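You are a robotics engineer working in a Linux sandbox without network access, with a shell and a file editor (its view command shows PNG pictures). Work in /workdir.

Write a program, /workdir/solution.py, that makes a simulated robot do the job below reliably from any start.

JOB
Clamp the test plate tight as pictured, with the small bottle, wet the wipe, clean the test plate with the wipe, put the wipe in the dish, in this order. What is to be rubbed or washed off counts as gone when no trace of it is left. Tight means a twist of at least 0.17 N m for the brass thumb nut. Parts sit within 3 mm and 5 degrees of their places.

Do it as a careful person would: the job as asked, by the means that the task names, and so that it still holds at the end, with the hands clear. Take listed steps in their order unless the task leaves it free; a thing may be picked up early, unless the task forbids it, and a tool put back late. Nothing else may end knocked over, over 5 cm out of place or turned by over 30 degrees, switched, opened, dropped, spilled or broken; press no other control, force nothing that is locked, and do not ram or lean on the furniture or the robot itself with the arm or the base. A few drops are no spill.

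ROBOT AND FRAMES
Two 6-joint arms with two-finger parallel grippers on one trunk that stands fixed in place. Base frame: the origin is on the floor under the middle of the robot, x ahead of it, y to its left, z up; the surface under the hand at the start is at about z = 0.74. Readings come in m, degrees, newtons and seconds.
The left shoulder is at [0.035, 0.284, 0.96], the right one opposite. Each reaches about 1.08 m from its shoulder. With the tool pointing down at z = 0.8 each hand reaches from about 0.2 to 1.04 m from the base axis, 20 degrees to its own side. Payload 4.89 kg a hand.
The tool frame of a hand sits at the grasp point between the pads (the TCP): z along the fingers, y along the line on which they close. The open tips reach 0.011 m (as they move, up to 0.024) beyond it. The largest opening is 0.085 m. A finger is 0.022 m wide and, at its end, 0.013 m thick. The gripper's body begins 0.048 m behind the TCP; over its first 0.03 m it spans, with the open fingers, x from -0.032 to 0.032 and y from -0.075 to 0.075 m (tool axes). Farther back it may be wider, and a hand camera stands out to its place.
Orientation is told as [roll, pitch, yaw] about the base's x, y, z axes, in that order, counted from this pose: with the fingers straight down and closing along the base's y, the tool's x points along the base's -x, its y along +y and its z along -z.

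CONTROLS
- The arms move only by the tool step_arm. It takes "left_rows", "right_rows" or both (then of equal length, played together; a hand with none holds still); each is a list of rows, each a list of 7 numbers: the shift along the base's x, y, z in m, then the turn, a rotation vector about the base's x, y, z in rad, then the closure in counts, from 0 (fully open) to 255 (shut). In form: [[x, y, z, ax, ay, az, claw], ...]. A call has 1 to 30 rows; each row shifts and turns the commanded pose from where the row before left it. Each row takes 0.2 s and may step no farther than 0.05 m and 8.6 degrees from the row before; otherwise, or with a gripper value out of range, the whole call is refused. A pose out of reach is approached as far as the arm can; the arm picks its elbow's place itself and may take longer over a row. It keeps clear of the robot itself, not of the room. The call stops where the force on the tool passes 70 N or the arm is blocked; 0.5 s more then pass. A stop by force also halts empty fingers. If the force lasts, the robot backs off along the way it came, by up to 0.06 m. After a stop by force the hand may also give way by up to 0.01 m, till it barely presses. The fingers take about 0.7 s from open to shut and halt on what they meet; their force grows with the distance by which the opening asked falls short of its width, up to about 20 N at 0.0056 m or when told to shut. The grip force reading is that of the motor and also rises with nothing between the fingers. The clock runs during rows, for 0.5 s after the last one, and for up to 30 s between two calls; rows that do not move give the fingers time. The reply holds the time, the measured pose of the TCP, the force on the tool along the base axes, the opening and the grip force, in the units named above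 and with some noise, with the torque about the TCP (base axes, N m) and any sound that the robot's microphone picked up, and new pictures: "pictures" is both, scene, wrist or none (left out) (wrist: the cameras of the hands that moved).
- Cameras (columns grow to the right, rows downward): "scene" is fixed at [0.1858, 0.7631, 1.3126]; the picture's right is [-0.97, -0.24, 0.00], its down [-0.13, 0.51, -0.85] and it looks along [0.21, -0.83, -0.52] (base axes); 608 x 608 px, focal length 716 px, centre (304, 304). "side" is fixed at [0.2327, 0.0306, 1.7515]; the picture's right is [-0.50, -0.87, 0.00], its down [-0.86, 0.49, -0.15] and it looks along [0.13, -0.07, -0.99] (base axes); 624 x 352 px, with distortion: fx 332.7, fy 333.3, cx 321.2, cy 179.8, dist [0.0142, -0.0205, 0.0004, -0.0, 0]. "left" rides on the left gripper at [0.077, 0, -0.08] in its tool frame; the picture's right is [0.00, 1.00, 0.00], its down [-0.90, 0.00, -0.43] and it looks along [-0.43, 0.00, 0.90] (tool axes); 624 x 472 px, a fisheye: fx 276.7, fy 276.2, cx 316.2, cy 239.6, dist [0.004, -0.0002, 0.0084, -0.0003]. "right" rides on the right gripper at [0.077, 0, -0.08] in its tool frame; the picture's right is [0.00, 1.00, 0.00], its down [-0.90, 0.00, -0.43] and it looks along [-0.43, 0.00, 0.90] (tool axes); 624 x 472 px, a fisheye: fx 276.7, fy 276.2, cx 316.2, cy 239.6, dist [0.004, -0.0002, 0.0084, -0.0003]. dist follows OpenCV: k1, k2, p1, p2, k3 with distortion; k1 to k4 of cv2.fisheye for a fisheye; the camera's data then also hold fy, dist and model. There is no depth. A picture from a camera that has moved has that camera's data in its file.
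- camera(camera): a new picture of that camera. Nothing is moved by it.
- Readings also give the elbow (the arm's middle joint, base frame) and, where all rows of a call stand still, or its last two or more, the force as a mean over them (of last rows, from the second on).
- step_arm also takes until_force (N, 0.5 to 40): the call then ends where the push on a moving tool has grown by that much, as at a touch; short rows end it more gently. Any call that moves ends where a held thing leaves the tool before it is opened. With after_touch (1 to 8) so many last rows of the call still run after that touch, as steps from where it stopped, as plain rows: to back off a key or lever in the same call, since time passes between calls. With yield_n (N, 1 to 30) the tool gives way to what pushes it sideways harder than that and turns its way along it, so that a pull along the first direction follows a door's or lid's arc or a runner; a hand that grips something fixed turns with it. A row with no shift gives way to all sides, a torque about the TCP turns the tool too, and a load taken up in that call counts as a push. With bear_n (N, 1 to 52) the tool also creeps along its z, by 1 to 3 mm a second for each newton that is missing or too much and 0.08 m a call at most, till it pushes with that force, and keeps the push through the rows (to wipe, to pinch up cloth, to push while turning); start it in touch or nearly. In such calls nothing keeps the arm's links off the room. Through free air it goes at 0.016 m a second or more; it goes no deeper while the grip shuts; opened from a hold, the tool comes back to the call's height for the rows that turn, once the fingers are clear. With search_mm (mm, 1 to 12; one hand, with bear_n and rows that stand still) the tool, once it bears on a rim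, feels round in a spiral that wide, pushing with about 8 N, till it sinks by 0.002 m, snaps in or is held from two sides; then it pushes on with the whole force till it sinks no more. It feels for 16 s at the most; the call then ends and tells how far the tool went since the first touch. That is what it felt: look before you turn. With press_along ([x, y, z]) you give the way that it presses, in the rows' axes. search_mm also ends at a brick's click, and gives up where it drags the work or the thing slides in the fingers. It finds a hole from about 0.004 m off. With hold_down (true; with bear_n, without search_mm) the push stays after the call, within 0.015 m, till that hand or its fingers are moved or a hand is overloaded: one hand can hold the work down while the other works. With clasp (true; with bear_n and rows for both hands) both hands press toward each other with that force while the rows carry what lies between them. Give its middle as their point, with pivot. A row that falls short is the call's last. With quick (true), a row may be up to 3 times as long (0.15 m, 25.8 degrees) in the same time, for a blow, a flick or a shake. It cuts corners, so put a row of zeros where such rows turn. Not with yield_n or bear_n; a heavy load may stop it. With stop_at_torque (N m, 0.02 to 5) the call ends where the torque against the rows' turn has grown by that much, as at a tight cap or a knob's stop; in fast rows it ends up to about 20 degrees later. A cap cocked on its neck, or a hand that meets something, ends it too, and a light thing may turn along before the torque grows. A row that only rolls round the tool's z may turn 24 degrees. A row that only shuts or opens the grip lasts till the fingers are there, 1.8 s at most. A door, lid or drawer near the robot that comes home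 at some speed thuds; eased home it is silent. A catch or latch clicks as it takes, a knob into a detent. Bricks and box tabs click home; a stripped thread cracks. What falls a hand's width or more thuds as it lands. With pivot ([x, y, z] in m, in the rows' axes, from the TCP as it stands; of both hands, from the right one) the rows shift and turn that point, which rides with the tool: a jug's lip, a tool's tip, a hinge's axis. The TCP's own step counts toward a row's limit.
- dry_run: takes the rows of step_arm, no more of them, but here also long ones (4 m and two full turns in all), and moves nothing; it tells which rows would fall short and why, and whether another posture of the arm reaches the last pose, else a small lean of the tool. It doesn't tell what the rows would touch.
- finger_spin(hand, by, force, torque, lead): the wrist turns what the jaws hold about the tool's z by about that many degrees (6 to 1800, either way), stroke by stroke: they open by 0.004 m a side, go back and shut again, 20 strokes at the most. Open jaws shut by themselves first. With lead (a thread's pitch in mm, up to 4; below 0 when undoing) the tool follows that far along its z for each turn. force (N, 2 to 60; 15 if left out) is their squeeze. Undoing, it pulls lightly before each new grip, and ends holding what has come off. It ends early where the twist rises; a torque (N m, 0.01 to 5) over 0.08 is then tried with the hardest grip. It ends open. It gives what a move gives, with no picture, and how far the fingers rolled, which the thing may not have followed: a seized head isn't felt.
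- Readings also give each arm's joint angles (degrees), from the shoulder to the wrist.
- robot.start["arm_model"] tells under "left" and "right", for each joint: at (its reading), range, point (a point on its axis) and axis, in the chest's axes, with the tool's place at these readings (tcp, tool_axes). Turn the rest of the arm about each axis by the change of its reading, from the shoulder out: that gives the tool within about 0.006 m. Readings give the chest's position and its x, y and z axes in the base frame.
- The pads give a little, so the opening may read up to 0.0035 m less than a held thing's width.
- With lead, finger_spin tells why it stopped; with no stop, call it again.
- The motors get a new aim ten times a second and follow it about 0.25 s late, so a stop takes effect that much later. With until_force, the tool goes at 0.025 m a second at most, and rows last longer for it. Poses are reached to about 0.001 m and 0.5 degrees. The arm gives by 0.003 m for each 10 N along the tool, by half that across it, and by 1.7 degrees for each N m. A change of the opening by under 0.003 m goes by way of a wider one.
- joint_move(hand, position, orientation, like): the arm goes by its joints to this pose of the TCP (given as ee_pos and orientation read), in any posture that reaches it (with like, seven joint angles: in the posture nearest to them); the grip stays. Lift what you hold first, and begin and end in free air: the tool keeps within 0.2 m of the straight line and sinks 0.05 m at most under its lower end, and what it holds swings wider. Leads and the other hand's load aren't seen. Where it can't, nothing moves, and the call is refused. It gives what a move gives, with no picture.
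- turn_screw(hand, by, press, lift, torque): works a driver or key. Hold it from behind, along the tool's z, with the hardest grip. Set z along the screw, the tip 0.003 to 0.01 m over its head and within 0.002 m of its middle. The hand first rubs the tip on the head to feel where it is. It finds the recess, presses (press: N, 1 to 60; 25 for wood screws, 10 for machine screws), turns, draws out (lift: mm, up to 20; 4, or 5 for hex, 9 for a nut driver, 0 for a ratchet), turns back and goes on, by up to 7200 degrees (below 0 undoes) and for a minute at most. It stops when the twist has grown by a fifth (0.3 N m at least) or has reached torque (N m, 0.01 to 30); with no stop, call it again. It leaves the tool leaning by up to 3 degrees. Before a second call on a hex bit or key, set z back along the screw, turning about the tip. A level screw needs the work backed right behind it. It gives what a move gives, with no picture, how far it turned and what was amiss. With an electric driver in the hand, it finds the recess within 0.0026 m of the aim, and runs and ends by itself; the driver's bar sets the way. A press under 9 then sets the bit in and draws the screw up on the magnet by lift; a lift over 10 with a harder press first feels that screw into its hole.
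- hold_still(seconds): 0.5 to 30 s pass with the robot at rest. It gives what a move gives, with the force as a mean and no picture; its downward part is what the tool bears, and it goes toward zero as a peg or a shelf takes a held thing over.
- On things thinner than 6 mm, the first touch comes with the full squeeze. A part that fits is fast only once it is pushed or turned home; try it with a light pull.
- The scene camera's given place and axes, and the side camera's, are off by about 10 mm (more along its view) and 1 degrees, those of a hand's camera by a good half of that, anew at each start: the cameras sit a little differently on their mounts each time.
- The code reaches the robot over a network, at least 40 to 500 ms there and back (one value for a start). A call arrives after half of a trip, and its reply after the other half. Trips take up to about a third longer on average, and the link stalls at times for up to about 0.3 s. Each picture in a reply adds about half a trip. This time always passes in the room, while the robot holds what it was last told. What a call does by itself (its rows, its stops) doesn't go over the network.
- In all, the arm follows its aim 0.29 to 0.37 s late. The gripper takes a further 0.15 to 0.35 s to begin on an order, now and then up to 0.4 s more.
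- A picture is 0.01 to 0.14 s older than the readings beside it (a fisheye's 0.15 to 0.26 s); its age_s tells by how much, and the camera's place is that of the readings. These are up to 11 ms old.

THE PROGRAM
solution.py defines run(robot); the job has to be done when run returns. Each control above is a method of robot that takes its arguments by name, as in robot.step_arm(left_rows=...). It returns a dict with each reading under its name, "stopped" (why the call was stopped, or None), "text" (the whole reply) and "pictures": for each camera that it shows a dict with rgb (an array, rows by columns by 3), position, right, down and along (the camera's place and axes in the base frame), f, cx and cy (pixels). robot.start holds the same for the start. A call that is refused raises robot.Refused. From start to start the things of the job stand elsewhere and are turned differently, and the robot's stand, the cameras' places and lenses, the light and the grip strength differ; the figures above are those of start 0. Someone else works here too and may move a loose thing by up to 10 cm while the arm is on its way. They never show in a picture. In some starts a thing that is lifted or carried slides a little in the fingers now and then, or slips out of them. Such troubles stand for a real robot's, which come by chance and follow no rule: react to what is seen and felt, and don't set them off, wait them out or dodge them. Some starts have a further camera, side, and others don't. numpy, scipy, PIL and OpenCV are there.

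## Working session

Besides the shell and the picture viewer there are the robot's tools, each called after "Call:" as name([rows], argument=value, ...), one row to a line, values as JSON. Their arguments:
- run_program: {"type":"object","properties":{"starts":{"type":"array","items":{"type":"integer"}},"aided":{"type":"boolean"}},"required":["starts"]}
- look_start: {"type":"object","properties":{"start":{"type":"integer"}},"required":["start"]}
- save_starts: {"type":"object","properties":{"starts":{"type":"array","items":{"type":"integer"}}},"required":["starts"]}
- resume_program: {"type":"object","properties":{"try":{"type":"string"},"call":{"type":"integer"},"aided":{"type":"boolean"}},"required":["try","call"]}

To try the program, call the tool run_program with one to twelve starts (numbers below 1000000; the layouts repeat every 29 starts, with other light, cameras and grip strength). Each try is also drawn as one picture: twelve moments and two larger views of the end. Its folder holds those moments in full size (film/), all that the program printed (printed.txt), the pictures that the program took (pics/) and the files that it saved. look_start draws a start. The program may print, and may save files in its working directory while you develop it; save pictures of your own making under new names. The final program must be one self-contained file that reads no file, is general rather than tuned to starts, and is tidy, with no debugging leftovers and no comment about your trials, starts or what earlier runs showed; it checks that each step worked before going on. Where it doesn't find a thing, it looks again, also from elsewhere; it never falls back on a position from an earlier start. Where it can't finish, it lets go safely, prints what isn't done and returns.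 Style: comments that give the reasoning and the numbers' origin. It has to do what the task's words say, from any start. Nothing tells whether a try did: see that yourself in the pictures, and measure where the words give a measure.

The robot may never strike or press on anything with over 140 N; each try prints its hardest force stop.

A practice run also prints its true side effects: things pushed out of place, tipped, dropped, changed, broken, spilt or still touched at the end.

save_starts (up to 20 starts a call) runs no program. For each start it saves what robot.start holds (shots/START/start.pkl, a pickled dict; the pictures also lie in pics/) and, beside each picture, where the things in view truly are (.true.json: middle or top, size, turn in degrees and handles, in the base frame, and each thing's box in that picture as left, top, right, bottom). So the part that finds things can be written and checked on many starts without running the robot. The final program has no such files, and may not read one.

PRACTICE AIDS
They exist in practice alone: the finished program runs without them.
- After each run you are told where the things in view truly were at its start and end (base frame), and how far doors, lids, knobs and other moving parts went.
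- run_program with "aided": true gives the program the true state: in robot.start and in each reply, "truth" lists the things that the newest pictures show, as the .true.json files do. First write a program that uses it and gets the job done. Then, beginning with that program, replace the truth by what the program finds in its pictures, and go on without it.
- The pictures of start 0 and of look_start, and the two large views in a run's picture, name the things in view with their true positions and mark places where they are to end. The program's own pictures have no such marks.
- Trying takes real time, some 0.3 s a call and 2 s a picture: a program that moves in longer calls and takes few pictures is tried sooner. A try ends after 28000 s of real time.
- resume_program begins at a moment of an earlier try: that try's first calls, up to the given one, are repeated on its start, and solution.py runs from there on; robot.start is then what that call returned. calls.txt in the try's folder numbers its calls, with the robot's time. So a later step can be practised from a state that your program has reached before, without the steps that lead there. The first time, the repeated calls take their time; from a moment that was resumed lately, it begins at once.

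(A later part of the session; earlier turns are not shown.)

```bash
cd /workdir && cat src/d.py src/e.py | head -c 29500
```

```text
# ---------------------------------------------------------------- an arm and its hand

class Arm:
    """The kinematics of an arm, from the robot's own description of it."""

    def __init__(self, start, side):
        model, chest, tool = start["arm_model"][side], np.eye(4), np.eye(4)
        chest[:3, :3], chest[:3, 3] = np.transpose(start["chest axes"]), start["chest position"]
        tool[:3, :3], tool[:3, 3] = np.transpose(model["tool_axes"]) * [-1, 1, -1], model["tcp"]
        self.used = np.any(model["axis"], 1)
        self.rest, self.hand = np.radians(model["at"])[self.used], chest @ tool
        self.points = place(chest, model["point"])[self.used]
        self.axes = np.array(model["axis"])[self.used] @ chest[:3, :3].T
        # Keep 4 degrees from each stop, the elbow from lying straight or folding onto the
        # body, and the wrist's middle joint 28 degrees from where two axes line up.
        self.limits = np.array(model["range"])[self.used] + [4, -4]
        self.limits[2], self.limits[4] = (15, 153), (28, 152)

    def forward(self, joints):
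        """The hand's frame, and a point on each joint's axis and its direction."""
        T, points, axes = np.eye(4), [], []
        for point, axis, turn in zip(self.points, self.axes, joints - self.rest):
            points.append(place(T, point))
            axes.append(T[:3, :3] @ axis)
            link = twist([0, 0, 0, *axis * turn])
            link[:3, 3] = point - link[:3, :3] @ point
            T = T @ link
        return T @ self.hand, np.array(points), np.array(axes)

    def solve(self, pose, joints):
        """Joints near the given ones that reach the pose (damped Newton steps), or None."""
        goal = frame(*pose)
        for _ in range(16):
            F, points, axes = self.forward(joints)
            miss = step_between(F, goal)
            if abs(miss).max() < 0.002:
                return joints
            J = np.r_[np.cross(axes, F[:3, 3] - points).T, axes.T]
            step = J.T @ np.linalg.solve(J @ J.T + 1e-5 * np.eye(6), miss)
            joints = joints + step * min(1, 0.6 / abs(step).max())
        return None

    def excess(self, joints):
        """How far each joint is beyond its limits."""
        return abs(np.clip(np.degrees(joints), *self.limits.T) - np.degrees(joints))

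    def allows(self, joints, blocks, excess=0.0):
        """Whether the joints are within their limits and the links, as balls of 0.065 m, are clear."""
        if joints is None or np.any(self.excess(joints) > excess):
            return False
        F, points, _ = self.forward(joints)
        links = [*np.linspace(points[2], points[3], 5), points[4], place(F, [0, 0, 0.242])]
        return gap(np.c_[links, np.full(len(links), 0.065)], blocks) > 0.005

    def strain(self, pose):
        """A cost that grows as the wrist, 0.242 m behind the TCP, comes close to the shoulder or the trunk."""
        wrist = place(frame(*pose), [0, 0, 0.242])
        return ramp(0.35 - np.hypot(*(wrist - self.points[0])[:2]), 0, 0.08) + ramp(0.3 - wrist[0], 0, 0.1)

    def posture(self, pose, blocks):
        """The joints at this pose, or None.  The last joint has under a full turn, so they are unique."""
        joints = self.rest
        for share in (0, 0.5, 1) if abs(pose[4]) > 20 else (1,):
            solved = self.solve(pose * [1, 1, 1, 1, share], joints)
            joints = joints if solved is None and share < 1 else solved
        if joints is not None:
            joints = np.r_[joints[:-1], wrap(joints[-1], 2 * np.pi)]
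        return joints if self.allows(joints, blocks) else None

    def follow(self, poses, joints, blocks):
        """The joints at the end of a way through the poses, or None if the arm can't take it."""
        excess = 1.5 * self.excess(joints)  # a joint that has strayed must be let back
        for pose in subdivide(poses, 0.08, 25):
            joints = self.solve(pose, joints)
            if not self.allows(joints, blocks, excess):
                return None
        return joints


class Hand:
    """Moves one hand and keeps its readings, its camera's calibration and what it holds."""

    def __init__(self, robot, side):
        self.robot, self.side, self.arm = robot, side, Arm(robot.start, side)
        self.sign = 1 if side == "left" else -1
        self.mount, self.bias, self.tint, self.brightness, self.base = np.eye(4), np.zeros(2), None, None, None
        self.claw, self.load, self.hold, self.release, self.sounds = 0, None, None, None, ""
        self.note(robot.start)
        self.forget_aim()

    def note(self, reply):
        """Take in the readings of a reply."""
        self.reply = reply
        self.frame = frame(*reply[self.side + "_ee_pos"], *reply[self.side + "_orientation"][::-1])
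        self.joints = np.radians(reply[self.side + "_joint angles"])[self.arm.used]
        self.opening, self.grip = reply[self.side + "_opening"], reply[self.side + "_finger_force"]
        self.sounds += str(reply.get("heard", ""))
        if self.load and "left the tool" in (reply.get("stopped") or ""):
            self.load.lose(self.frame @ self.hold)
            self.load = None

    def forget_aim(self):
        # Rows count from the commanded pose, which can't be read.  The hand lands some 0.3 mm
        # and 0.15 degrees round it, so it is tracked here and corrected by a running mean.
        self.aim, self.landings = self.frame.copy(), 0

    @property
    def pose(self):
        return pose_of(self.aim)

    def view(self):
        return View(self.reply["pictures"][self.side], self, self.frame, self.opening)

    def from_here(self, poses):
        """The present pose and the given ones, with whole turns taken out of the first step."""
        turns = poses[0][3] - self.pose[3] - wrap(poses[0][3] - self.pose[3])
        return [self.pose] + [np.subtract(pose, [0, 0, 0, turns, 0]) for pose in poses]

    def steps(self, poses, shift, turn):
        frames = [self.aim] + [frame(*pose) for pose in subdivide(self.from_here(poses), shift, turn)]
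        return [step_between(A, B) for A, B in itertools.pairwise(frames)]

    def reaches(self, poses):
        """The robot's own word on a way; it also knows its trunk and the other arm."""
        for coarse in (1, 1.5, 2.5, 4):
            steps = self.steps(poses, 0.15 * coarse, 40 * coarse)
            if len(steps) <= 30:
                break
        try:
            reply = self.robot.dry_run(**{self.side + "_rows": [[*step.tolist(), self.claw] for step in steps]})
        except self.robot.Refused:
            return True  # too long to ask about; the way has passed this program's own checks
        return "fall short" not in reply["text"]

    def play(self, steps, claws=None, look=False, **options):
        """Send rows.  Tells whether they ended at a touch that was asked for."""
        claws = [self.claw] * len(steps) if claws is None else claws
        self.claw = claws[-1]
        rows = [[*map(float, step), int(claw)] for step, claw in zip(steps, claws)]
        # The arm is 0.37 s late and a picture 0.26 s old at most; two rows more let both catch up.
        rows += [[0.0] * 6 + [int(self.claw)]] * (2 if look else 0)
        while rows:
            part, rows = rows[:30], rows[30:]
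            pictures = {"pictures": "wrist"} if look and not rows else {}
            self.note(self.robot.step_arm(**{self.side + "_rows": part}, **pictures, **options))
            for row in part:
                self.aim = stepped(self.aim, row[:6])
            stopped = self.reply["stopped"] or ""
            if "as much as was asked" in stopped:
                way = np.array(part[0][:3]) / np.linalg.norm(part[0][:3])
                self.aim[:3, 3] += way * (way @ (self.frame - self.aim)[:3, 3])
                return True
            if stopped or "bear_n" in options or "out of reach" in self.reply["text"]:
                self.forget_aim()
            if stopped or "out of reach" in self.reply["text"]:
                raise Trouble(stopped or f"the {self.side} hand fell short")
        return False

    def move(self, *poses, claw=None, pace=0.045, look=False):
        """Go through the poses in straight lines, at most pace m in each row."""
        self.claw = self.claw if claw is None else claw
        steps = self.steps(poses, pace, min(8, 250 * pace)) or [np.zeros(6)]
        self.play(steps, look=look)
        # The motors ignore a change of aim under 1 mm or 0.5 degrees, so only larger ones teach anything.
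        fresh = np.repeat([np.linalg.norm(steps[-1][:3]) > 0.004, np.linalg.norm(steps[-1][3:]) > 0.025], 3)
        self.landings = np.minimum(self.landings + fresh, 6)
        self.aim = stepped(self.aim, step_between(self.aim, self.frame) * fresh / np.maximum(self.landings, 1))

    def lift(self, by, **options):
        self.move(raised(self.pose, by), **options)

    def lower(self, depth, force=2.5, pace=0.001):
        """Go straight down, gently; tells whether something was touched on the way."""
        count = max(1, int(np.ceil(depth / pace)))
        return self.play([[0, 0, -depth / count, 0, 0, 0]] * count, until_force=force)

    def set_claw(self, claw, look=False):
        self.play([np.zeros(6)], [claw], look)

    def close(self, claws):
        """Close by these counts, one in each row, and remember the opening that lets go again."""
        self.release = self.claw
        self.play(np.zeros((len(claws), 6)), claws)

    def gather(self, waist):
        """Close on cloth, with the fingertips pressed on the ground, in steps of about 10 mm.

        Bunched flat, it pushes back at this waist.  If it arches up, the fingers close on till it does.
        """
        self.release = self.claw
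        for opening in [*np.linspace(self.opening, waist, int((self.opening - waist) / 0.01) + 2),
                        *np.arange(waist - 0.004, 0.002, -0.004)]:
            # Cloth that only gives way can be reported as lost; whether it is held shows on lifting.
            with contextlib.suppress(Trouble):
                self.play(np.zeros((3, 6)), [claw_for(opening)] * 3, bear_n=4)
            print("DBG gather", self.opening, self.grip)
            if opening <= waist and self.grip > 2.2:
                break
        self.lift(0.003)

    def open(self, opening=None):
        self.load, claw, self.release = None, claw_for(opening) if opening else self.release, None
        self.set_claw(claw)

    def take(self, thing):
        """Note that the thing is between the fingers, and try it with a light pull: no part weighs over 3 N."""
        self.load, self.hold = thing, inv(self.frame) @ thing.frame
        if self.play([[0, 0, 0.002, 0, 0, 0]] * 4, until_force=6):
            self.load = None
            thing.lose(thing.frame)
            raise Trouble(f"the {thing.name} is held fast")

    def backed(self, by):
        """The pose farther back along the fingers."""
        return pose_of(self.aim @ frame(z=by))

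    def balls(self, opening=None):
        """The gripper and what it holds, as balls in the hand frame."""
        balls = gripper_balls(self.opening if opening is None else opening)
        return balls if self.load is None else np.r_[balls, carried(self.hold, self.load.balls)]


# ---------------------------------------------------------------- looking and getting about

HIGH = 0.97  # a TCP height at which the fingertips pass 30 mm over the bottle, the tallest loose thing


class Room:
    """What is known of the work place, and how a hand looks at it and moves through it.

    One hand works at a time; the other waits at the side.
    """

    def __init__(self, robot):
        self.robot, self.hands = robot, [Hand(robot, "right"), Hand(robot, "left")]
        self.hand = self.hands[0]
        self.base, self.plate, self.nuts = make_base(), make_plate(), [make_nut(), make_nut()]
        self.head_bar, self.tail_bar = make_head_bar(), make_tail_bar()
        self.bottle, self.wipe, self.dish = make_bottle(), make_wipe(), make_dish()
        # What stands out best comes first, as each find hides its place from the later searches.
        self.things = [self.bottle, self.tail_bar, self.plate, self.dish, self.wipe, self.head_bar, *self.nuts]
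        self.whim, self.dice = 0.0, np.random.default_rng(0)  # how much chance goes into choices after a trouble

    def on_base(self, *pose):
        return self.base.frame @ frame(*pose)

    # ----- obstacles

    def furniture(self, *wanted):
        """The leaflet's leaning stand (wherever along the bench it is), the wall and the scrap tray.

        The stand's foot is 0.27 m or more behind the base's middle, and behind any thing that is wanted.
        """
        foot = max([0.27] + [local(self.base.frame, place(thing.frame, thing.balls[:, :3]))[:, 0].max() + 0.02
                             for thing in wanted if thing and thing.frame is not None])
        return [(self.on_base(foot, 0.06, 0, 0, 36) @ frame(0.02, 0, 0.165), (0.02, 0.34, 0.165), 0),
                (self.on_base(0.63, 0, 0), (0.1, 2, 2), 0), (self.on_base(0.05, 0.505, 0), (0.15, 0.07, 0.035), 0)]

    def blocks(self, *left_out):
        things = [thing for thing in [self.base, *self.things] if thing not in left_out]
        return [block for thing in things for block in thing.blocks()] + self.furniture(*left_out)

    def tall_blocks(self, *left_out):
        """What the links of an arm could meet."""
        table = (self.on_base(0, 0, -0.02), (2, 2, 0.02), 0)
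        return [table] + self.furniture() + ([] if self.bottle in left_out else self.bottle.blocks())

    def blockers(self, thing, level=0.0):
        """What may hide a thing that rests at this level above the table."""
        out = self.base.blocks()[:1] if level < BASE_TOP / 2 else []
        if thing in self.nuts:
            out += self.plate.blocks()[1:]
        if self.hand.load not in (None, thing):
            out += self.hand.load.blocks(self.hand.frame @ self.hand.hold)
        for other in self.things:
            if other is not thing and other is not self.hand.load and other.frame is not None:
                if other is not self.plate and other.frame[2, 3] + other.size[2] > TABLE + level + 0.002:
                    out += [(other.frame @ frame(z=0.011), other.size / 2, 0)] if other is self.dish else other.blocks()
        return out

    # ----- ways

    def route(self, hand, start, goal, joints, balls, floor, left_out=()):
        """A way up, across and down, at the lowest clear height from floor on, and the joints at its end.

        Failing that, a higher way may take the forearm over the bottle, and a lower one reaches farther out.
        """
        blocks, short = self.blocks(*left_out), wrap(goal[3] - start[3])
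        for lowest, via, turn in itertools.product(dict.fromkeys((floor, HIGH + 0.1, 0)), (False, True),
                                                   (short, short - np.copysign(360, short))):
            end = np.r_[goal[:3], start[3] + turn, goal[4]]
            middle = [np.r_[self.on_base(0.03)[:3, 3], (start[3:] + end[3:]) / 2]] if via else []
            # The way slants to an end that lies higher.
            for z in np.arange(max(min(start[2], end[2]), lowest), 1.2, 0.01):
                across = [at_height(pose, max(z, pose[2])) for pose in (start, *middle, end)]
                if gap(swept(across, balls), blocks) > 0.015:
                    arrived = hand.arm.follow([start, *across, end], joints, self.tall_blocks(*left_out))
                    if arrived is not None:
                        return [*across, end], arrived
                    break
        return None, None

    def travel(self, goal, claw=None, **options):
        """Take the working hand to a pose.  Loads stay low, so that a slip does little harm."""
        hand = self.hand
        floor = 0 if hand.load or np.hypot(*(goal - hand.pose)[:2]) < 0.03 else HIGH
        widens = claw is not None and claw < hand.claw
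        balls = np.r_[hand.balls(), hand.balls(0.085)] if widens else hand.balls()
        way, _ = self.route(hand, hand.pose, goal, hand.joints, balls, floor, [hand.load])
        if way is None:
            raise Trouble(f"the {hand.side} hand has no clear way")
        if widens and hand.pose[2] < way[0][2]:
            hand.move(way[0])  # the fingers spread only where there is room for it
        hand.move(*way, claw=claw, **options)

    def use(self, hand):
        """Let this hand work, after the other has gone to its side."""
        if hand is not self.hand:
            self.park()
            self.hand = hand
            # The two arms' readings differ by some tenths of a mm, so each has its own base.
            self.base.frame = self.base.frame if hand.base is None else hand.base

    def park(self):
        aside = np.array([0.38, 0.55 * self.hand.sign, 1.15, 0, 0])
        if apart(self.hand.frame, frame(*aside)) > 0.01:
            self.travel(aside, claw=0)

    def choose(self, options, left_out=()):
        """The cheapest option that its arm can do, or None; that hand then is the working one.

        An option is a cost, a hand, legs and a note for the caller.  A leg is a list of poses
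        that the hand goes through; from leg to leg it travels.  After a failure the costs
        are blurred, so that the next attempt goes another way.
        """
        options = sorted(options, key=lambda option: option[0] + self.whim * self.dice.random()
                         + 0.25 * (option[1] is not self.hand))
        links, known, refusals = self.tall_blocks(*left_out), {}, 0

        def key(hand, leg):
            return hand.side, np.round(leg, 3).tobytes()

        def in_reach(hand, leg):
            if key(hand, leg) not in known:
                joints = hand.arm.posture(leg[0], links)
                known[key(hand, leg)] = joints is not None and hand.arm.follow(leg, joints, links) is not None
            return known[key(hand, leg)]

        def accepted(hand, legs):
            way = self.whole_way(hand, legs, left_out)
            if way:
                self.use(hand)
            return bool(way) and hand.reaches(way)

        for _, hand, legs, note in options:
            if refusals < 40 and all(in_reach(hand, leg) for leg in legs):
                if accepted(hand, legs):
                    return legs, note
                # Options share legs, so it pays to find out which ones are to blame.
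                known.update({key(hand, leg): len(legs) > 1 and accepted(hand, [leg]) for leg in legs})
                print("DBG refused", hand.side, [(leg[0].round(2).tolist(), known[key(hand, leg)]) for leg in legs])
                refusals += 1
        return None, None

    def whole_way(self, hand, legs, left_out):
        """The poses from where the hand is through all legs, or None if there is no way."""
        way, joints = [hand.pose], hand.joints
        for leg in legs:
            more, joints = self.route(hand, way[-1], leg[0], joints, gripper_balls(0.04), HIGH, left_out)
            if more is None:
                return None
            leg = [pose + more[-1] - leg[0] for pose in leg]
            way, joints = way + more + leg[1:], hand.arm.follow(leg, joints, self.tall_blocks(*left_out))
            if joints is None:
                return None
        return way[1:]

    def room_at(self, leg, balls, blocks):
        """The clearance along a leg and on the way straight down to it."""
        return gap(swept([raised(leg[0], 0.18), *leg], balls), blocks)

    # ----- looking

    def look(self, *poses, **options):
        """A picture from the working hand, after it has gone through these poses."""
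        self.hand.move(*poses or [self.hand.pose], look=True, **options)
        return self.last_view()

    def last_view(self):
        view = self.hand.view()
        view.balance(self.base.frame)
        return view

    def look_down(self, F, height, hands=None):
        """A picture of a spot from the given height over it, with the hand turned as little as may be."""
        options, blocks = [], self.blocks()
        for hand, yaw, more in itertools.product(hands or self.hands, range(-180, 180, 30), (0, 0.05, 0.1, 0.15)):
            # The camera sits 0.077 m behind the TCP and the fingers hide what lies ahead of it.
            pose = pose_of(frame(*F[:3, 3], yaw) @ frame(0.03, 0, height + more))
            if self.room_at([pose], gripper_balls(0.085), blocks) > 0.015:
                # An arm stretched so far that it can't rise may be shut in behind the bottle.
                cost = abs(wrap(yaw - hand.pose[3])) / 720 + 4 * more
                options += [(cost, hand, [[pose, at_height(pose, max(pose[2], HIGH))]], None),
                            (cost + 2, hand, [[pose]], None)]
        legs, _ = self.choose(options)
        if legs is None:
            raise Trouble("no place to look from")
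        self.travel(legs[0][0], claw=0, look=True)
        return self.last_view()

    def find_base(self):
        """Find the base in pictures from high up, before the table's colour is known."""
        views = []
        for x, y in ((0.42, 0.22), (0.58, 0.2), (0.4, 0.32)):
            for hand in self.hands:
                hand.move(at_height(hand.pose, 1.1), np.array([x, y * hand.sign, 1.1, 0, 0]), claw=0, look=True)
                views.append(hand.view())
                views[-1].table_colour = np.percentile(views[-1].rgb.mean(2)[views[-1].free_pixels() > 0], 85)
            for score, F in likely_places(self.base, views, (frame(z=TABLE), (0.15, 0.95), (-0.45, 0.45)), [], 0.008):
                # The floor beside the table is dark too, but it has no such edges.
                F, quality = best_fit(fit(self.base.edges, F, [view], [0.03, 0.03, 0.02, 0, 0, 0.1], 0.02)
                                      for view in views)
                if score > 0.3 and quality > 0.6:
                    # The studs are on the side away from the robot.
                    self.base.frame = frame(*F[:2, 3], TABLE, wrap(yaw_of(F), 180))
                    for view in views:
                        view.balance(self.base.frame)
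                    return views
        raise Trouble("the base is not to be seen")

    def survey(self, hand):
        """Pictures of the whole work place; the first ones of a hand also calibrate its camera."""
        self.use(hand)
        views, s = [], hand.sign
        for x, y, z, yaw in ((0.05, 0.22, 0.26, 0), (0.16, 0.15, 0.29, 0), (0.03, -0.04, 0.24, -80),
                             (0.05, 0, 0.24, 0), (0.03, 0.04, 0.24, 80)):
            blur = self.whim * self.dice.uniform(-0.05, 0.05, 2)
            pose = pose_of(self.on_base(x + blur[0], y * s + blur[1], z, yaw * s))
            if self.choose([(0, hand, [[pose]], None)])[0]:
                self.travel(pose, claw=0, look=True)
                views.append(self.last_view())
        if not views:
            raise Trouble("no place to look from")
        if hand.base is None:
            self.calibrate(views, 0.025)
        return views

    def calibrate(self, views, reach):
        """Fit the camera's mount, given to about 6 mm and 0.6 degrees, together with the base's place."""
        # The camera's given place is off against the tool's reading by a constant 1 mm or so.
        # Turning the hand tells that from its lever; the ridge term holds both where it hasn't turned.
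        A = np.concatenate([np.c_[view.hand_frame[:2, :2], np.eye(2)] for view in views])
        b = np.concatenate([(view.given - view.hand_frame @ frame(-0.077))[:2, 3] for view in views])
        self.hand.bias = np.linalg.solve(A.T @ A + 0.003 * np.eye(4), A.T @ b)[2:]
        spread = [0.05, 0.05, 0, 0, 0, 0.2] + [0.01] * 3 + [0.02] * 3
        F, before = self.base.frame, self.hand.mount
        for window in (reach, 0.002):
            F, quality = fit(self.base.edges, F, views, spread, window, self.blockers(self.base, BASE_TOP))
        print(f"DBG calibrate {self.hand.side} q={quality:.2f} base {pose_of(F).round(4)} bias {(self.hand.bias * 1e3).round(2)}")
        if quality < 0.7:
            self.hand.mount = before
            raise Trouble("the base's edges don't fit the pictures")
        self.hand.base = self.base.frame = F

    def nut_at(self, F, other_than=None):
        """Whether a nut is known to be at this frame; the two look alike."""
        return any(nut is not other_than and nut.frame is not None and apart(F, nut.frame) < 0.022 for nut in self.nuts)

    def find(self, thing, views, near=None, least=0.0):
        """Search the views for a thing, on the table and on the base, everywhere or near a frame.

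        Its frame becomes None unless a find has more merit than least; a clear one has 0.6 to 0.95.
        """
        results = []
        for level in (0, BASE_TOP):
            limits = np.array([(-0.18, 0.38), (-0.42, 0.5)] if level == 0 else [(-0.2, 0.2), (-0.24, 0.24)])
            if near is not None:
                middle, reach = local(self.base.frame, near[:3, 3])[:2, None], 0.12 + thing.size[0] / 2
                limits = np.clip(limits, middle - reach, middle + reach)
            if np.diff(limits).min() > 0.03 and (level == 0 or max(results)[0] < 0.6):
                # A plate that is wedged under the base sinks out of sight up to 0.1 m from it.
                beside_base = (lambda x, y: (abs(x) < 0.2) & (abs(y) < 0.235)) if thing is self.plate else None
                merit, F = search(thing, views, (self.on_base(0, 0, level), *limits), self.blockers(thing, level),
                                  doubtful=None if level else beside_base)
                if F is not None and not (thing in self.nuts and self.nut_at(F, thing)):
                    # What lies on the base has its middle over it.
                    if level == 0 or np.all(abs(local(self.base.frame, F[:3, 3])) < self.base.size / 2 + 0.01):
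                        results.append((merit, level, F))
            results.append((least, -1 - level, None))
        merit, _, thing.frame = max(results, key=lambda result: result[0])
        print(f"DBG find {thing.name} merit {merit:.2f}", None if thing.frame is None else pose_of(thing.frame).round(4))

    def nut_fits(self, nut, views, near):
        """Merits, postures and frames of a nut on the table, the wipe, the plate or a bar, or leaning on one."""
        for level in (0, 0.004, PLATE_TOP, NUT_SEAT):
            area, blockers = (near @ frame(z=level), (-0.03, 0.03), (-0.03, 0.03)), self.blockers(nut, level)
            score, start = likely_places(nut, views, area, blockers, 0.002)[0]
            if score < 0.35 or self.nut_at(start):
                continue
            for posture, model in nut.models.items():
                if posture == "aslant":
                    # Resting on the edges of both its collar and its disc, it leans by 42 degrees.
                    fits = [fit(model.edges, start @ frame(z=0.0115, yaw=yaw, pitch=42) @ frame(z=-0.0091), views,
                                [0.004] * 3 + [0.2, 0.02], 0.005, blockers) for yaw in range(0, 360, 30)]
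                else:
                    fits = [model.settle(start @ frame(yaw=yaw), views, blockers, 0.005)
                            for yaw in range(0, model.period or 1, 30)]
                F, quality = best_fit(fits)
                yield quality, posture, F
                # More freedom lets a wrong posture fit too, so it counts for less.
                spread = [0.005] * 3 + [0.3, 0.3, 0.2 * bool(model.period)]
                F, quality = fit(model.edges, F, views, spread, 0.004, blockers)
                if posture in ("upright", "aslant"):
                    posture = "upright" if F[2, 2] > 0.95 else "aslant"
                yield 0.8 * quality, posture, F

    def long_fits(self, thing, views, near):
        """Merits, postures and frames of the plate or a bar at any height and lean."""
        blockers = self.bottle.blocks()
        for level in (0, 0.008, PLATE_TOP, 0.026, 0.034):
            area = near @ frame(z=level), (-0.2, 0.2), (-0.2, 0.2)
            places = likely_places(thing.models.get("on its side", thing), views, area, blockers, 0.004)
            starts = area[0], places[0][1], places[1][1]
            for start, (posture, model) in itertools.product(starts, thing.models.items()):
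                F, quality = fit(model.edges, start, views[:1], [0.01, 0.01, 0.005, 0.1, 0.1, 0.1], 0.008, blockers)
                for reach in (0.008, 0.003):
                    F, quality = fit(model.edges, F, views, [0.01, 0.01, 0.005, 0.1, 0.1, 0.1], reach, blockers)
                    if quality < 0.3:
                        break
                # With a false roll, a bar on its side and a flat one have much the same outline.  A bar
                # on its back has the edges of an upright one and the sockets besides.
                roll = abs(F[2, 1]) * (thing is not self.plate)
                yield (quality - 0.5 * roll) * (1.2 if posture == "on its back" else 1), posture, F

    def examine(self, part, near):
        """Measure a part near a frame from three sides.  If it has dropped, it may lean or have rolled over."""
        # Nothing else has the colour of brass, whereas long edges are common.
        height, fits, least = (0.09, self.nut_fits, 0.3) if part in self.nuts else (0.2, self.long_fits, 0.58)
        near = frame(*near[:2, 3], TABLE, yaw_of(near))
        views = [self.look_down
```

```bash
cd /workdir && cat src/d.py src/e.py | tail -c +29501; cat src/f.py
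```

```text
(near @ frame(yaw=turn) @ frame(0.06), height) for turn in (0, 120, 240)]
        DBG_views(part, near, views, self)
        if part is self.plate:
            self.find(part, views, near)
        _, posture, F = max([(least, "upright", part.frame), *fits(part, views, near)], key=lambda found: found[0])
        part.assume(posture, F)
        print(f"DBG examine {part.name} {posture} q={_:.2f}", None if F is None else (pose_of(F).round(4), np.degrees(np.arccos(min(1, F[2, 2]))).round(1)))

    def find_again(self, thing, views, near=None):
        """Search the views for a thing.  What can roll over is examined wherever its colour shows."""
        if len(thing.models) == 1:
            return self.find(thing, views, near)
        area = self.on_base(0, 0, 0.008), (-0.18, 0.38), (-0.42, 0.45)
        others = [block for nut in self.nuts for block in nut.blocks()]
        for score, F in likely_places(thing.models.get("on its side", thing), views, area, others, 0.003):
            print(f"DBG place {thing.name} {score:.2f} {pose_of(F).round(3)}")
            if score > 0.12 and thing.frame is None:
                self.examine(thing, F)

    def locate(self, *things):
        """Make sure that the places of these things are known, with new surveys if need be."""
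        views = []
        for thing in self.things:
            if thing.frame is None and thing.hint is not None:
                near, thing.hint = thing.hint, None
                if thing in (self.plate, self.head_bar, self.tail_bar):
                    self.examine(thing, near)
                else:
                    self.find_again(thing, [self.look_down(near, 0.26)], near)
        for hand in sorted(self.hands, key=lambda hand: hand is not self.hand):
            if any(thing.frame is None for thing in things):
                views += self.survey(hand)
                for thing in self.things:
                    if thing.frame is None:
                        self.find_again(thing, views)
        for thing in things:
            if thing.frame is None:
                raise Trouble(f"the {thing.name} is not to be seen")

    def check(self, thing, view, leeway=0.008, least=0.55):
        """Measure a thing again in a close picture; it is a trouble if it isn't where it was."""
        before = thing.frame
        F, quality = thing.settle(before, [view], self.blockers(thing, before[2, 3] - TABLE))
        print(f"DBG check {thing.name} q={quality:.2f} moved {(local(before, F[:3, 3]) * 1e3).round(1)} {wrap(yaw_of(F) - yaw_of(before)):.2f}")
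        # A thing that has gone fits by 0.2 at most.  But the plate's print offers many false edges,
        # and of the dish's shiny rim half may not show.
        if quality > {self.plate: 0.75, self.dish: 0.3}.get(thing, 0.5):
            thing.frame = F
        else:
            self.find(thing, [view], before, least)
        if thing.frame is None:
            thing.lose(before)
        if thing.frame is None or apart(thing.frame, before) > leeway:
            raise Trouble(f"the {thing.name} is not where it was")
        if thing is not self.bottle:
            # Keep calling the same end x, so that a planned grip stays the same.
            turn = wrap(yaw_of(thing.frame) - yaw_of(before))
            thing.frame = thing.frame @ frame(yaw=(wrap(turn, thing.period) if thing.period else 0) - turn)
            if abs(wrap(yaw_of(thing.frame) - yaw_of(before))) > 6:
                raise Trouble(f"the {thing.name} has been turned")

    def look_at(self, thing, height, hands=None):
        """Measure a thing from above, where it is best seen; gives the picture."""
        self.locate(thing)
        view = self.look_down(thing.frame, height, hands)
        self.check(thing, view, 0.05)
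        return view

    def get_acquainted(self):
        """Find the base, calibrate both cameras and find all loose things."""
        views = self.find_base()
        self.hand = self.hands[1]
        for hand in self.hands:
            own = self.survey(hand)
            if self.bottle.frame is None:
                self.find(self.bottle, own + [view for view in views if view.hand is hand])
            if self.bottle.frame is not None:
                # Views from close by pin down the camera's shift, which far ones mix up with its turn.
                for y, yaw in ((0.03, 70), (0.03, -70), (0, 0)):
                    pose = pose_of(self.on_base(0, y, 0.1, yaw * hand.sign))
                    if self.room_at([pose], gripper_balls(0.085), self.blocks()) > 0.04:
                        if self.choose([(0, hand, [[pose]], None)])[0]:
                            self.travel(pose, look=True)
                            own.append(self.last_view())
                self.calibrate(own, 0.002)
            views += own
        for thing in self.things:
            thing.frame = None
        for thing in self.things:
            self.find(thing, views)


# ---------------------------------------------------------------- picking up and fitting parts

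def grip_pose(thing, grip):
    """The hand's pose for a grip.  It doesn't roll with a thing that leans, but its fingertips are in their place."""
    pose, tips = pose_of(thing.frame @ grip), [0, 0, -0.02]
    pose[:3] += place(thing.frame @ grip, tips) - place(frame(*pose), tips)
    return pose


def leaning(grip, pitch):
    """A grip from above, turned about the closing line with the fingertips' lower corner at the same height."""
    turn = np.radians(pitch)
    return frame(z=0.011 * abs(np.sin(turn)) - tip_depth(0) * (1 - np.cos(turn))) @ grip @ frame(pitch=pitch)


def cramped(room):
    """The cost of little clearance: 1 where things touch, 0 from 10 mm on."""
    return 1 - ramp(room, 0, 0.01)


class Handling(Room):
    """Picking things up, measuring them in the hand and setting them down."""

    def __init__(self, robot):
        super().__init__(robot)
        self.strength = 0.0  # the hardest grip, as read on the parts

    def plan(self, thing, grips, endings):
        """Choose a hand, a grip and an ending for a thing; the bottle is moved if it is in the way.

        A grip is a cost, the hand's frame in the thing's frame and the width there; endings(grip)
        gives a cost, a leg and a note for each way to finish.  Gives the grip, the opening, the
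        leg and the note.
        """
        self.locate(thing, self.bottle)
        for left_out in ([thing], [thing, self.bottle], [thing]):
            around, tall, options, rooms = self.blocks(*left_out), self.tall_blocks(*left_out)[1:], [], {}
            bottle = [] if self.bottle in left_out else self.bottle.blocks()
            for (cost, grip, width), slack in itertools.product(grips, (0.012, 0.006)):
                opening = min(width + slack, 0.085)
                pick, balls = grip_pose(thing, grip), gripper_balls(opening)
                room = self.room_at([pick], balls, around)
                # Fingers may brush a low thing, but the bottle tips and its lid swings at a touch.
                fits = room > -0.002 and self.room_at([pick], balls, bottle) > 0.004 + 0.01 * self.whim
                for more, leg, note in endings(grip) if fits else []:
                    key = np.round(leg, 3).tobytes()
                    if key not in rooms:
                        rooms[key] = self.room_at(leg, balls, tall)
                    if rooms[key] > 0.003:
                        total = cost + more + 2 * cramped(room) + cramped(rooms[key] / 2) + 0.4 * (slack < 0.01)
                        options += [(total + hand.arm.strain(pick) + hand.arm.strain(leg[0]), hand,
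                                     [[raised(pick, 0.12), pick], leg], (grip, opening, leg, note))
                                    for hand in self.hands]
            legs, choice = self.choose(options, left_out)
            if legs and self.bottle in left_out:
                self.shift_bottle(np.concatenate([swept(leg, gripper_balls(choice[1])) for leg in legs]))
            elif legs:
                print(f"DBG plan {thing.name} {self.hand.side} pick {legs[0][1].round(3)} put {legs[1][0].round(3)} open {choice[1]:.3f}")
                return choice
            elif self.bottle in left_out:
                break
        raise Trouble(f"no way to take the {thing.name}")

    def approach(self, thing, grip, opening):
        """Come down to 35 mm over a grip, and look twice on the way: someone may have moved the thing."""
        self.travel(raised(grip_pose(thing, grip), 0.12), claw=claw_for(opening), look=True)
        self.check(thing, self.last_view())
        self.check(thing, self.look(raised(grip_pose(thing, grip), 0.035)))

    def grasp(self, thing, grip):
        """From over a grip, go down by touch, shut the fingers and lift the thing a little."""
        hand, pose = self.hand, grip_pose(thing, grip)
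        hand.move(raised(pose, 0.026))
        if hand.lower(0.026, force=4, pace=0.003) and hand.pose[2] > pose[2] + 0.0015:
            thing.lose(thing.frame)
            raise Trouble(f"the fingers met something beside the {thing.name}")
        hand.close([255])
        if (thing in (self.head_bar, self.tail_bar) and abs(hand.opening - thing.size[1]) > 0.0018
                or thing in self.nuts and hand.opening < 0.008):
            thing.lose(thing.frame)
            raise Trouble(f"the {thing.name} doesn't lie as it seemed")
        self.strength = max(self.strength, hand.grip)
        thing.frame = frame(*pose) @ inv(grip)  # the pads have squared it up
        hand.take(thing)
        hand.lift(0.022, pace=0.01, look=True)

    def pick(self, thing, grip, opening):
        self.approach(thing, grip, opening)
        self.grasp(thing, grip)
        self.measure_hold()

    def measure_hold(self):
        """Fit the held thing in the last picture.  Between flat pads it can slide and swing, but hardly turn."""
        hand, view = self.hand, self.last_view()
        thing, F = hand.load, hand.frame @ hand.hold
        # One picture can't tell how far off a small round thing is, so its height is taken as known.
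        spread = [0.01, 0.002, 0.004, 0.01, 0.1, 0.02] if thing.period else [0.003, 0.003]
        for reach in (0.003, 0.008, 0.016):
            fitted, quality = fit(thing.edges, F, [view], spread, reach)
            if quality > 0.5:
                hand.hold = inv(hand.frame) @ fitted
                print(f"DBG hold {thing.name} q={quality:.2f} reach {reach} {(hand.hold[:3, 3] * 1e3).round(1)} {pose_of(hand.hold)[3:].round(2)} roll {np.degrees(hand.hold[2, 1]):.2f} op {hand.opening} f {hand.grip}")
                return
        print(f"DBG hold {thing.name} q={quality:.2f} FAILED")
        raise Trouble(f"the {thing.name} is not in the fingers as it should be")

    def pose_for(self, F, anchor=(0, 0, 0)):
        """The hand's pose that brings what it holds to the frame F, exactly so at the anchor point."""
        pose = pose_of(F @ inv(self.hand.hold))
        pose[:3] += place(F, anchor) - place(frame(*pose) @ self.hand.hold, anchor)
        return pose

    def line_up(self, pose):
        """Go to a pose and see that it is met within 0.6 mm and 0.15 degrees, which is 0.3 mm at a bar's end."""
        hand = self.hand
        for _ in range(8):
            hand.move(pose + [0, 0, 0.006, 2, 0], pose)
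            miss = hand.frame[:2, 3] - pose[:2]
            print(f"DBG line up {(miss * 1e3).round(1)} {wrap(yaw_of(hand.frame) - pose[3]):.2f}")
            if np.hypot(*miss) > 0.0006:
                # That is more than chance: most of it will be the same at the next landing.
                hand.aim[:2, 3] += 0.6 * (hand.frame - hand.aim)[:2, 3]
            elif not hand.load.period or abs(wrap(yaw_of(hand.frame) - pose[3])) < 0.15:
                break

    def thread(self, target, anchor, entry, depth, enough):
        """Lower the held part over its studs, whose tops are entry m above the target frame.

        It is on once it has sunk enough (m) below their tops; it goes depth (m) below them at most.
        The holes have about 0.5 mm of play, so a miss is followed by tries in a widening spiral.
        """
        hand, thing = self.hand, self.hand.load
        self.travel(self.pose_for(target @ frame(z=entry + 0.006), anchor), pace=0.025, look=True)
        for attempt in range(16):
            self.measure_hold()
            radius, angle = 0.00025 * np.sqrt(attempt) * bool(thing.period), 2.4 * attempt
            aside = frame(radius * np.cos(angle), radius * np.sin(angle), entry + 0.004)
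            self.line_up(self.pose_for(target @ aside, anchor))
            touched = hand.lower(0.004 + depth)
            sunk = target[2, 3] + entry - place(hand.frame @ hand.hold, anchor)[2]
            if 0.002 < sunk < enough:
                # It has entered and only rubs on the studs.
                print(f"DBG push on from {sunk * 1e3:.1f}")
                hand.lower(depth - sunk, force=6)
                sunk = target[2, 3] + entry - place(hand.frame @ hand.hold, anchor)[2]
            print(f"DBG thread {thing.name} try {attempt} touched {touched} sunk {sunk * 1e3:.1f} at {(local(target, place(hand.frame @ hand.hold, anchor)) * 1e3).round(2)} yaw {wrap(yaw_of(hand.frame @ hand.hold) - yaw_of(target)):.2f} F {hand.reply[hand.side + '_ft_force']}")
            if sunk > enough:
                return
            if not thing.period:
                # An early touch tells what a picture can't: the nut has slid down in the fingers.
                hand.hold[2, 3] += sunk
            hand.lift(0.006 + max(sunk, 0), look=True)
        raise Trouble(f"the {thing.name} doesn't go on")

    def let_go(self, F, opening=None):
        """Open the fingers and draw them back; F is where the thing should now be."""
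        hand, thing = self.hand, self.hand.load
        thing.frame = F
        hand.open(opening)
        hand.move(hand.backed(0.08 if thing is self.bottle else 0.04), pace=0.012)

    def set_down(self, F, opening=None):
        """Set the held thing down by touch, as it may have slid in the fingers."""
        self.travel(raised(self.pose_for(F), 0.015))
        self.hand.lower(0.04, force=2, pace=0.002)
        self.let_go(F, opening)

    def recover(self):
        """After a trouble: put back what is held, and get the hand up and clear."""
        hand, thing = self.hand, self.hand.load
        hand.forget_aim()
        if thing:
            self.set_down(thing.frame)
            thing.lose(thing.frame)
        elif hand.pose[2] < TABLE + 0.15:
            if hand.release is not None:
                hand.open()
            if hand.arm.follow([hand.pose, hand.backed(0.08)], hand.joints, []) is not None:
                with contextlib.suppress(Trouble):
                    hand.move(hand.backed(0.08), pace=0.02)
        hand.release = None

    def press(self, F, force):
        """Press on a spot with the shut fingertips; gives the height at which it holds, counted from F."""
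        poses = [pose_of(F @ frame(z=tip_depth(0), yaw=yaw)) for yaw in range(0, 360, 90)]
        rooms = [self.room_at([pose], gripper_balls(0.02), self.tall_blocks()[1:]) for pose in poses]
        legs, _ = self.choose([(abs(wrap(pose[3] - hand.pose[3])) / 720 + cramped(room / 2), hand, [[pose]], None)
                               for pose, room in zip(poses, rooms) for hand in self.hands if room > 0.003])
        if legs is None:
            raise Trouble("no room to press")
        hand = self.hand
        self.travel(raised(legs[0][0], 0.02), claw=255)
        hand.lower(0.03, force=2)
        hand.lower(0.02, force=force)
        hand.lift(0.001)
        height = hand.frame[2, 3] - tip_depth(0) - F[2, 3]
        print(f"DBG press height {height * 1e3:.1f} F {hand.reply[hand.side + '_ft_force']}")
        hand.lift(0.04)
        return height


# ---------------------------------------------------------------- parts that have rolled over

def bar_grips(bar):
    """Grips for a bar that lies anyhow: by its upper 10 mm and near its middle, if there is room."""
    return [(20 * abs(x) + cost, frame(x, 0, bar.size[2] - deep + tip_depth(0), yaw), bar.size[1])
            for x in (0, -0.025, 0.025, -0.05, 0.05) for cost, deep in ((0, 0.01), (1, 0.0035)) for yaw in (0, 180)]


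class Righting(Handling):
    """Bringing a bar or a nut that has slipped out of the fingers back upright, a quarter turn at a time."""

    def set_right(self, part):
        for _ in range(5):
            self.locate(part)
            if part.posture == "upright":
                return
            self.turn_nut(part) if part in self.nuts else self.roll_bar(part)
        raise Trouble(f"the {part.name} doesn't come upright")

    def roll_bar(self, bar):
        """Set a bar on the tips of its studs or pins, 6 mm off its middle; let go, it tips onto the plate."""
        x, top = (STUD_X, STUD_TOP) if bar is self.head_bar else (PIN_X, PIN_TOP)
        # Never end for end, or it would be rolled back again.
        yaw = np.copysign(90, wrap(yaw_of(bar.frame) - yaw_of(self.base.frame)))
        rest = self.on_base(x - np.copysign(0.006, x), 0, top, yaw)
        grip, opening, _, _ = self.plan(bar, bar_grips(bar), lambda grip: [(0, [pose_of(rest @ grip)], None)])
        self.pick(bar, grip, opening)
        self.set_down(rest, 0.07)
        bar.lose(rest)

    def turn_nut(self, nut):
        """Turn a nut's collar downward by pitching the hand, and set it on the plate.

        Let go within 25 degrees of standing on its rim, or 35 of standing upright, it falls into that posture.
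        """
        # The disc's middle with z away from the collar, and a level frame there with x toward the collar.
        disc = nut.frame @ {"on its rim": frame(z=0.0122, pitch=-90), "on its head": frame(z=0.0051, pitch=180),
                            "aslant": frame(z=0.0091)}[nut.posture]
        middle = inv(nut.frame) @ frame(*disc[:3, 3], np.degrees(np.arctan2(-disc[1, 2], -disc[0, 2])))
        tilt, height = np.degrees(np.arccos(np.clip(disc[2, 2], -1, 1))), max(0.0051, 0.0122 * np.hypot(*disc[:2, 2]))
        on_head, around, grips = nut.posture == "on its head", self.blocks(nut), []
        for yaw, pitch in itertools.product(range(0, 360, 45 if on_head else 90), (-35, -10, 0, 30, 45)):
            # The disc's middle must be 2 mm inside the pads while their lower corner stays 1 mm over the ground.
            deep = (height - 0.001 - 0.011 * abs(np.sin(np.radians(pitch)))) / np.cos(np.radians(pitch))
            if deep > 0.002:
                back = tip_depth(0) - min(deep, 0.004)
                grips.append((0, middle @ frame(yaw=yaw, pitch=pitch) @ frame(z=back), 0.025))

        spots = [(x, y, PLATE_TOP + 0.0125) for x in (-0.01, -0.045) for y in (0.075, 0, -0.075)]
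        # Where there is no room to turn the nut, it is only fetched.
        fetch = [(3, 0)] if all(apart(nut.frame, self.on_base(*spot)) > 0.02 for spot in spots) else []
        balls = np.r_[gripper_balls(0.037), [(0, 0, -0.02, 0.0125)]]

        def endings(grip):
            yaw, pitch = pose_of(inv(middle) @ grip)[3:]
            way = np.round(np.cos(np.radians(yaw)))
            turns = [(0, 78), (0.5, 70)] if on_head else [(0, way * (tilt - 12)), (0.5, way * (tilt - 26))] * bool(way)
            for (cost, turn), spot, heading in itertools.product(turns + fetch, spots, range(0, 360, 45)):
                F = self.on_base(*spot, heading, turn) @ frame(yaw=-yaw) @ inv(middle)
                leg = [pose_of(F @ grip @ frame(z=back)) for back in (0, 0.05)]
                if -36 < pitch + turn < 80 and gap(carried(frame(*raised(leg[0], 0.006)), balls), around) > 0.002:
                    yield cost + abs(wrap(leg[0][3] - yaw_of(nut.frame @ grip))) / 720, leg, F

        # It has just been examined, and the fingers would hide the few edges that it shows.
        grip, opening, _, F = self.plan(nut, grips, endings)
        self.travel(raised(grip_pose(nut, grip), 0.05), claw=claw_for(opening))
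        self.grasp(nut, grip)
        self.set_down(F)
        nut.lose(F)
```

```bash
cd /workdir && cat src/g.py
```

```text
# ---------------------------------------------------------------- the bottle

NOZZLE = 0.153
# Round the body from the side, the fingers 30 degrees below level.  The hand can then turn the
# bottle over by pitching alone, and the camera under it passes 33 mm over the table.
SIDE_GRIP = frame(z=0.085, pitch=-60) @ frame(z=0.005)


class Pouring(Handling):
    """Moving the bottle, and wetting the wipe with it.  It is always set down turned as it was."""

    def __init__(self, robot):
        super().__init__(robot)
        self.shifted, self.dry, self.squirts = np.zeros(3), None, 0

    def bottle_spots(self, keep_clear, farthest=1.0):
        """Costs and frames of free spots on the table, those nearest to the bottle's own place first."""
        home = self.bottle.frame.copy()
        home[:3, 3] -= self.shifted
        around, spots = self.blocks(self.bottle), []
        for radius in (0, 0.015, 0.03, 0.06, 0.09, 0.12, 0.16, 0.2, 0.3):
            for turn in np.arange(0, 2 * np.pi, 0.02 / radius if radius else 7):
                F = frame(radius * np.cos(turn), radius * np.sin(turn)) @ home
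                x, y, _ = local(self.base.frame, F[:3, 3])
                room = gap(carried(F, self.bottle.balls), around)
                # Its foot stays on the table, whose edges run 0.11 m before the base's middle and 0.29 m to its right.
                if radius <= farthest and (radius == 0 or x > -0.08 and y > -0.26 and room > 0.006):
                    if room > -0.003 and gap(keep_clear, self.bottle.blocks(F)) > 0.012:
                        spots.append((3 * radius + 0.5 * (radius > 0.035) + 0.3 * cramped(room / 2), F))
        return sorted(spots, key=lambda spot: spot[0])[:25]

    def pours(self):
        """Costs and legs that turn the bottle over by 140 degrees, its nozzle staying over the wipe."""
        balls = np.r_[gripper_balls(0.05), carried(inv(SIDE_GRIP), self.bottle.balls[:-1])]
        around, out = self.blocks(self.bottle) + self.tall_blocks()[:1], []
        for yaw in range(-180, 180, 15):
            # The jet leaves aslant and lands 24 mm farther on.  The first pose stands back to see the wipe.
            over, leg = frame(*self.wipe.frame[:2, 3], TABLE, yaw) @ frame(-0.024), []
            for tilt, lowest in ((0, 0.225), (30, 0.19), (60, 0.15), (90, 0.1), (115, 0.06), (140, 0.038)):
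                pose = pose_of(over @ frame(0 if tilt else -0.02, 0, lowest, 0, tilt) @ frame(z=-NOZZLE) @ SIDE_GRIP)
                more = [z for z in (0, 0.01, 0.02, 0.04) if gap(swept([raised(pose, z)], balls), around) > 0.015]
                leg += [raised(pose, z) for z in more[:1]]
            if len(leg) == 6 and gap(swept(leg, balls), around) > 0.008:
                out.append((30 * more[0], leg))
        return out

    def squeeze(self, force):
        """Tighten the grip on the bottle to this force.  The pads meet it at 110 counts; the motor heeds steps of 2."""
        hand = self.hand
        while hand.grip < force and hand.claw < 134:
            hand.play([np.zeros(6)] * 3, [hand.claw + 2] * 3)
            print("DBG squeeze", hand.claw, hand.grip, self.strength)

    def grasp_bottle(self, half):
        """Close on the bottle with 9 N or more, lest it swing; if asked, with just half the strength.

        The grip rises in tenths of the strength up to six tenths, then in fifths.  Five tenths
        thus leave one small step for the squirt.  At times they are skipped; then it starts anew.
        """
        hand, force = self.hand, max(9, 0.45 * self.strength)
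        hand.close([90, 110])
        self.squeeze(force)
        skipped = hand.claw
        for less in (1, 2, 3, 1, 2, 3):
            if not half or hand.grip < max(0.55 * self.strength, 13):
                break
            hand.set_claw(110)
            hand.play(np.zeros((3, 6)), [skipped - less] * 3)
            print("DBG squeeze", hand.claw, hand.grip, self.strength)
            self.squeeze(force)

    def take_bottle(self, spots, pours=((0, None),)):
        """Choose a hand, a side, a way to pour and a spot, and pick up the bottle; gives the last two."""
        bottle, options = self.bottle, []
        around, fingers = self.blocks(bottle), gripper_balls(0.085)
        for side in range(-180, 180, 15):
            grip = frame(yaw=side) @ SIDE_GRIP

            def reach_in(cost, F):
                leg = [pose_of(F @ grip @ frame(z=back)) for back in (0.08, 0)]
                room = self.room_at(leg, fingers, around + bottle.blocks(F))
                return [(cost + cramped(room), leg, F)] if room > 0.001 else []

            # The open lid must not hang down into the wipe: it takes up to 20 mm more if it points ahead.
            # Pointing back, it comes close to the hand.
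            lid, lid_back = np.clip(np.cos(np.radians([side, side + 180])), 0, 1)
            for cost, take, _ in reach_in(0.3 * lid_back, bottle.frame):
                puts = sorted((put for spot in spots for put in reach_in(*spot)), key=lambda put: put[0])[:4]
                for (more, put, F), (most, pour), hand in itertools.product(puts, pours, self.hands):
                    pour = pour and [raised(pose, 0.02 * lid) for pose in pour]
                    legs = [take] + ([pour + pour[-2::-1]] if pour else []) + [put[::-1]]
                    strain = sum(hand.arm.strain(leg[0]) for leg in legs) / 2
                    total = cost + more + most + strain + (0.6 * lid if pour else 0)
                    options.append((total, hand, legs, (pour, F)))
        legs, choice = self.choose(options, [bottle])
        if legs is None:
            raise Trouble("no way to take the bottle")
        print(f"DBG plan bottle {self.hand.side}", *[leg[0].round(3) for leg in legs])
        hand, (before, grip) = self.hand, legs[0]
        self.travel(before, claw=0, look=True)
        self.see_cap()
        hand.move(grip, pace=0.015)
        self.grasp_bottle(half=choice[0] is not None)
        print(f"DBG grasp {hand.claw} {hand.opening} {hand.grip}")
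        if abs(hand.opening - 0.049) > 0.004 or hand.grip < 6:
            bottle.lose(bottle.frame)
            raise Trouble("the bottle is not between the fingers")
        hand.take(bottle)
        hand.lift(0.02, pace=0.008)
        return choice

    def see_cap(self):
        """From the side, the cap shows if the bottle stands upright where it should."""
        view = self.last_view()
        s, h = np.meshgrid(np.arange(-0.027, 0.028, 0.002), np.arange(0.135, 0.144, 0.002))
        facing = frame(*self.bottle.frame[:3, 3], self.hand.pose[3])
        navy = navy_tone(view.colours(place(facing, np.stack([0 * s, s, h], -1)))[0])
        # The lid may show on one side of it.
        inside, beside = navy[abs(s) < 0.011].mean(), min(navy[s > 0.021].mean(), navy[s < -0.021].mean())
        print(f"DBG cap {inside:.2f} {beside:.2f}")
        if inside < 0.6 or beside > 0.55:
            self.bottle.lose(self.bottle.frame)
            raise Trouble("the bottle is not where it should be")

    def put_bottle(self, F):
        """Set the bottle down, and keep count of how far this program has moved it in all."""
        self.shifted += F[:3, 3] - self.bottle.frame[:3, 3]
        self.bottle.frame = F
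        self.set_down(F)
        self.look_at(self.bottle, 0.26)
        self.shifted += self.bottle.frame[:3, 3] - F[:3, 3]

    def shift_bottle(self, needed):
        """Move the bottle out of the balls that a hand needs, and at once out of the way of the nuts."""
        self.look_at(self.bottle, 0.26)
        spin = carried(self.base.frame, np.array([(STUD_X, y, 0.13, 0.1) for y in (-STUD_Y, STUD_Y)]))
        spots = self.bottle_spots(np.r_[needed, spin]) + [(cost + 0.7, F) for cost, F in self.bottle_spots(needed)]
        self.put_bottle(self.take_bottle(spots)[1])

    def return_bottle(self):
        if np.linalg.norm(self.shifted) > 0.035:
            self.look_at(self.bottle, 0.26)
            self.put_bottle(self.take_bottle(self.bottle_spots(np.zeros((1, 4)), 0.035))[1])

    def wipe_colours(self, view):
        """The colours of those spots on the flat wipe that a picture shows."""
        u, v = np.mgrid[-0.03:0.031:0.004, -0.03:0.031:0.004]
        hand, spots = self.hand, place(self.wipe.frame, np.stack([u, v, 0 * u + 0.004], -1))
        rgb, seen = view.colours(spots)
        if hand.load:
            body = frame(*(hand.frame @ hand.hold)[:3, 3], hand.pose[3]) @ frame(z=0.06), (0.025, 0.023, 0.06), 0
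            seen &= ~hidden(spots.reshape(-1, 3), view.camera[:3, 3], [body]).reshape(seen.shape)
        if seen.mean() < 0.2:
            raise Trouble("the wipe is out of sight")
        return rgb[seen]

    def squirt(self):
        """Turn the bottle over above the wipe and squeeze it one step harder.

        It gives 1.25 ml for each newton more, so 2.5 to 5 ml, and the wipe holds 5.
        """
        self.look_at(self.bottle, 0.26)
        self.look_at(self.wipe, 0.22)
        over_wipe = carried(self.wipe.frame, np.array([(0, 0, 0.1, 0.065)]))
        spots = self.bottle_spots(over_wipe, 0.035) + self.bottle_spots(over_wipe)
        pour, spot = self.take_bottle(spots, self.pours())
        hand = self.hand
        self.travel(pour[0], look=True, pace=0.025)
        # From here the wipe is often overexposed, which takes away a third of its tone.
        print("DBG cover", grey_tone(self.wipe_colours(self.last_view())).mean(), len(self.wipe_colours(self.last_view())))
        if np.mean(grey_tone(self.wipe_colours(self.last_view())) > 0.3) < 0.85:
            raise Trouble("the wipe is not under the bottle")
        hand.move(*pour[1:], pace=0.025)
        self.squeeze(max(hand.grip + 0.03 * self.strength, 0.55 * self.strength))
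        self.squirts += 1
        hand.move(*pour[-2::-1], pace=0.025)
        self.put_bottle(spot)

    def wipe_shade(self, hands=None):
        """How bright the darker part of the wipe is, compared with the table."""
        shades = self.wipe_colours(self.look_at(self.wipe, 0.22, hands)).mean(1)
        print("DBG shades from above", self.hand.side, np.percentile(shades, [10, 25, 50, 75, 90]).round(2))
        return np.percentile(shades, 25)

    def wet_wipe(self):
        """Wet the wipe, and see with the same camera that it has turned darker; soaked, it is so by 30 %."""
        self.dry = self.dry or (self.wipe_shade(), self.hand)
        while not self.squirts or self.wipe_shade([self.dry[1]]) > 0.95 * self.dry[0]:
            if self.squirts == 3:
                raise Trouble("the wipe stays dry")
            self.squirt()
```

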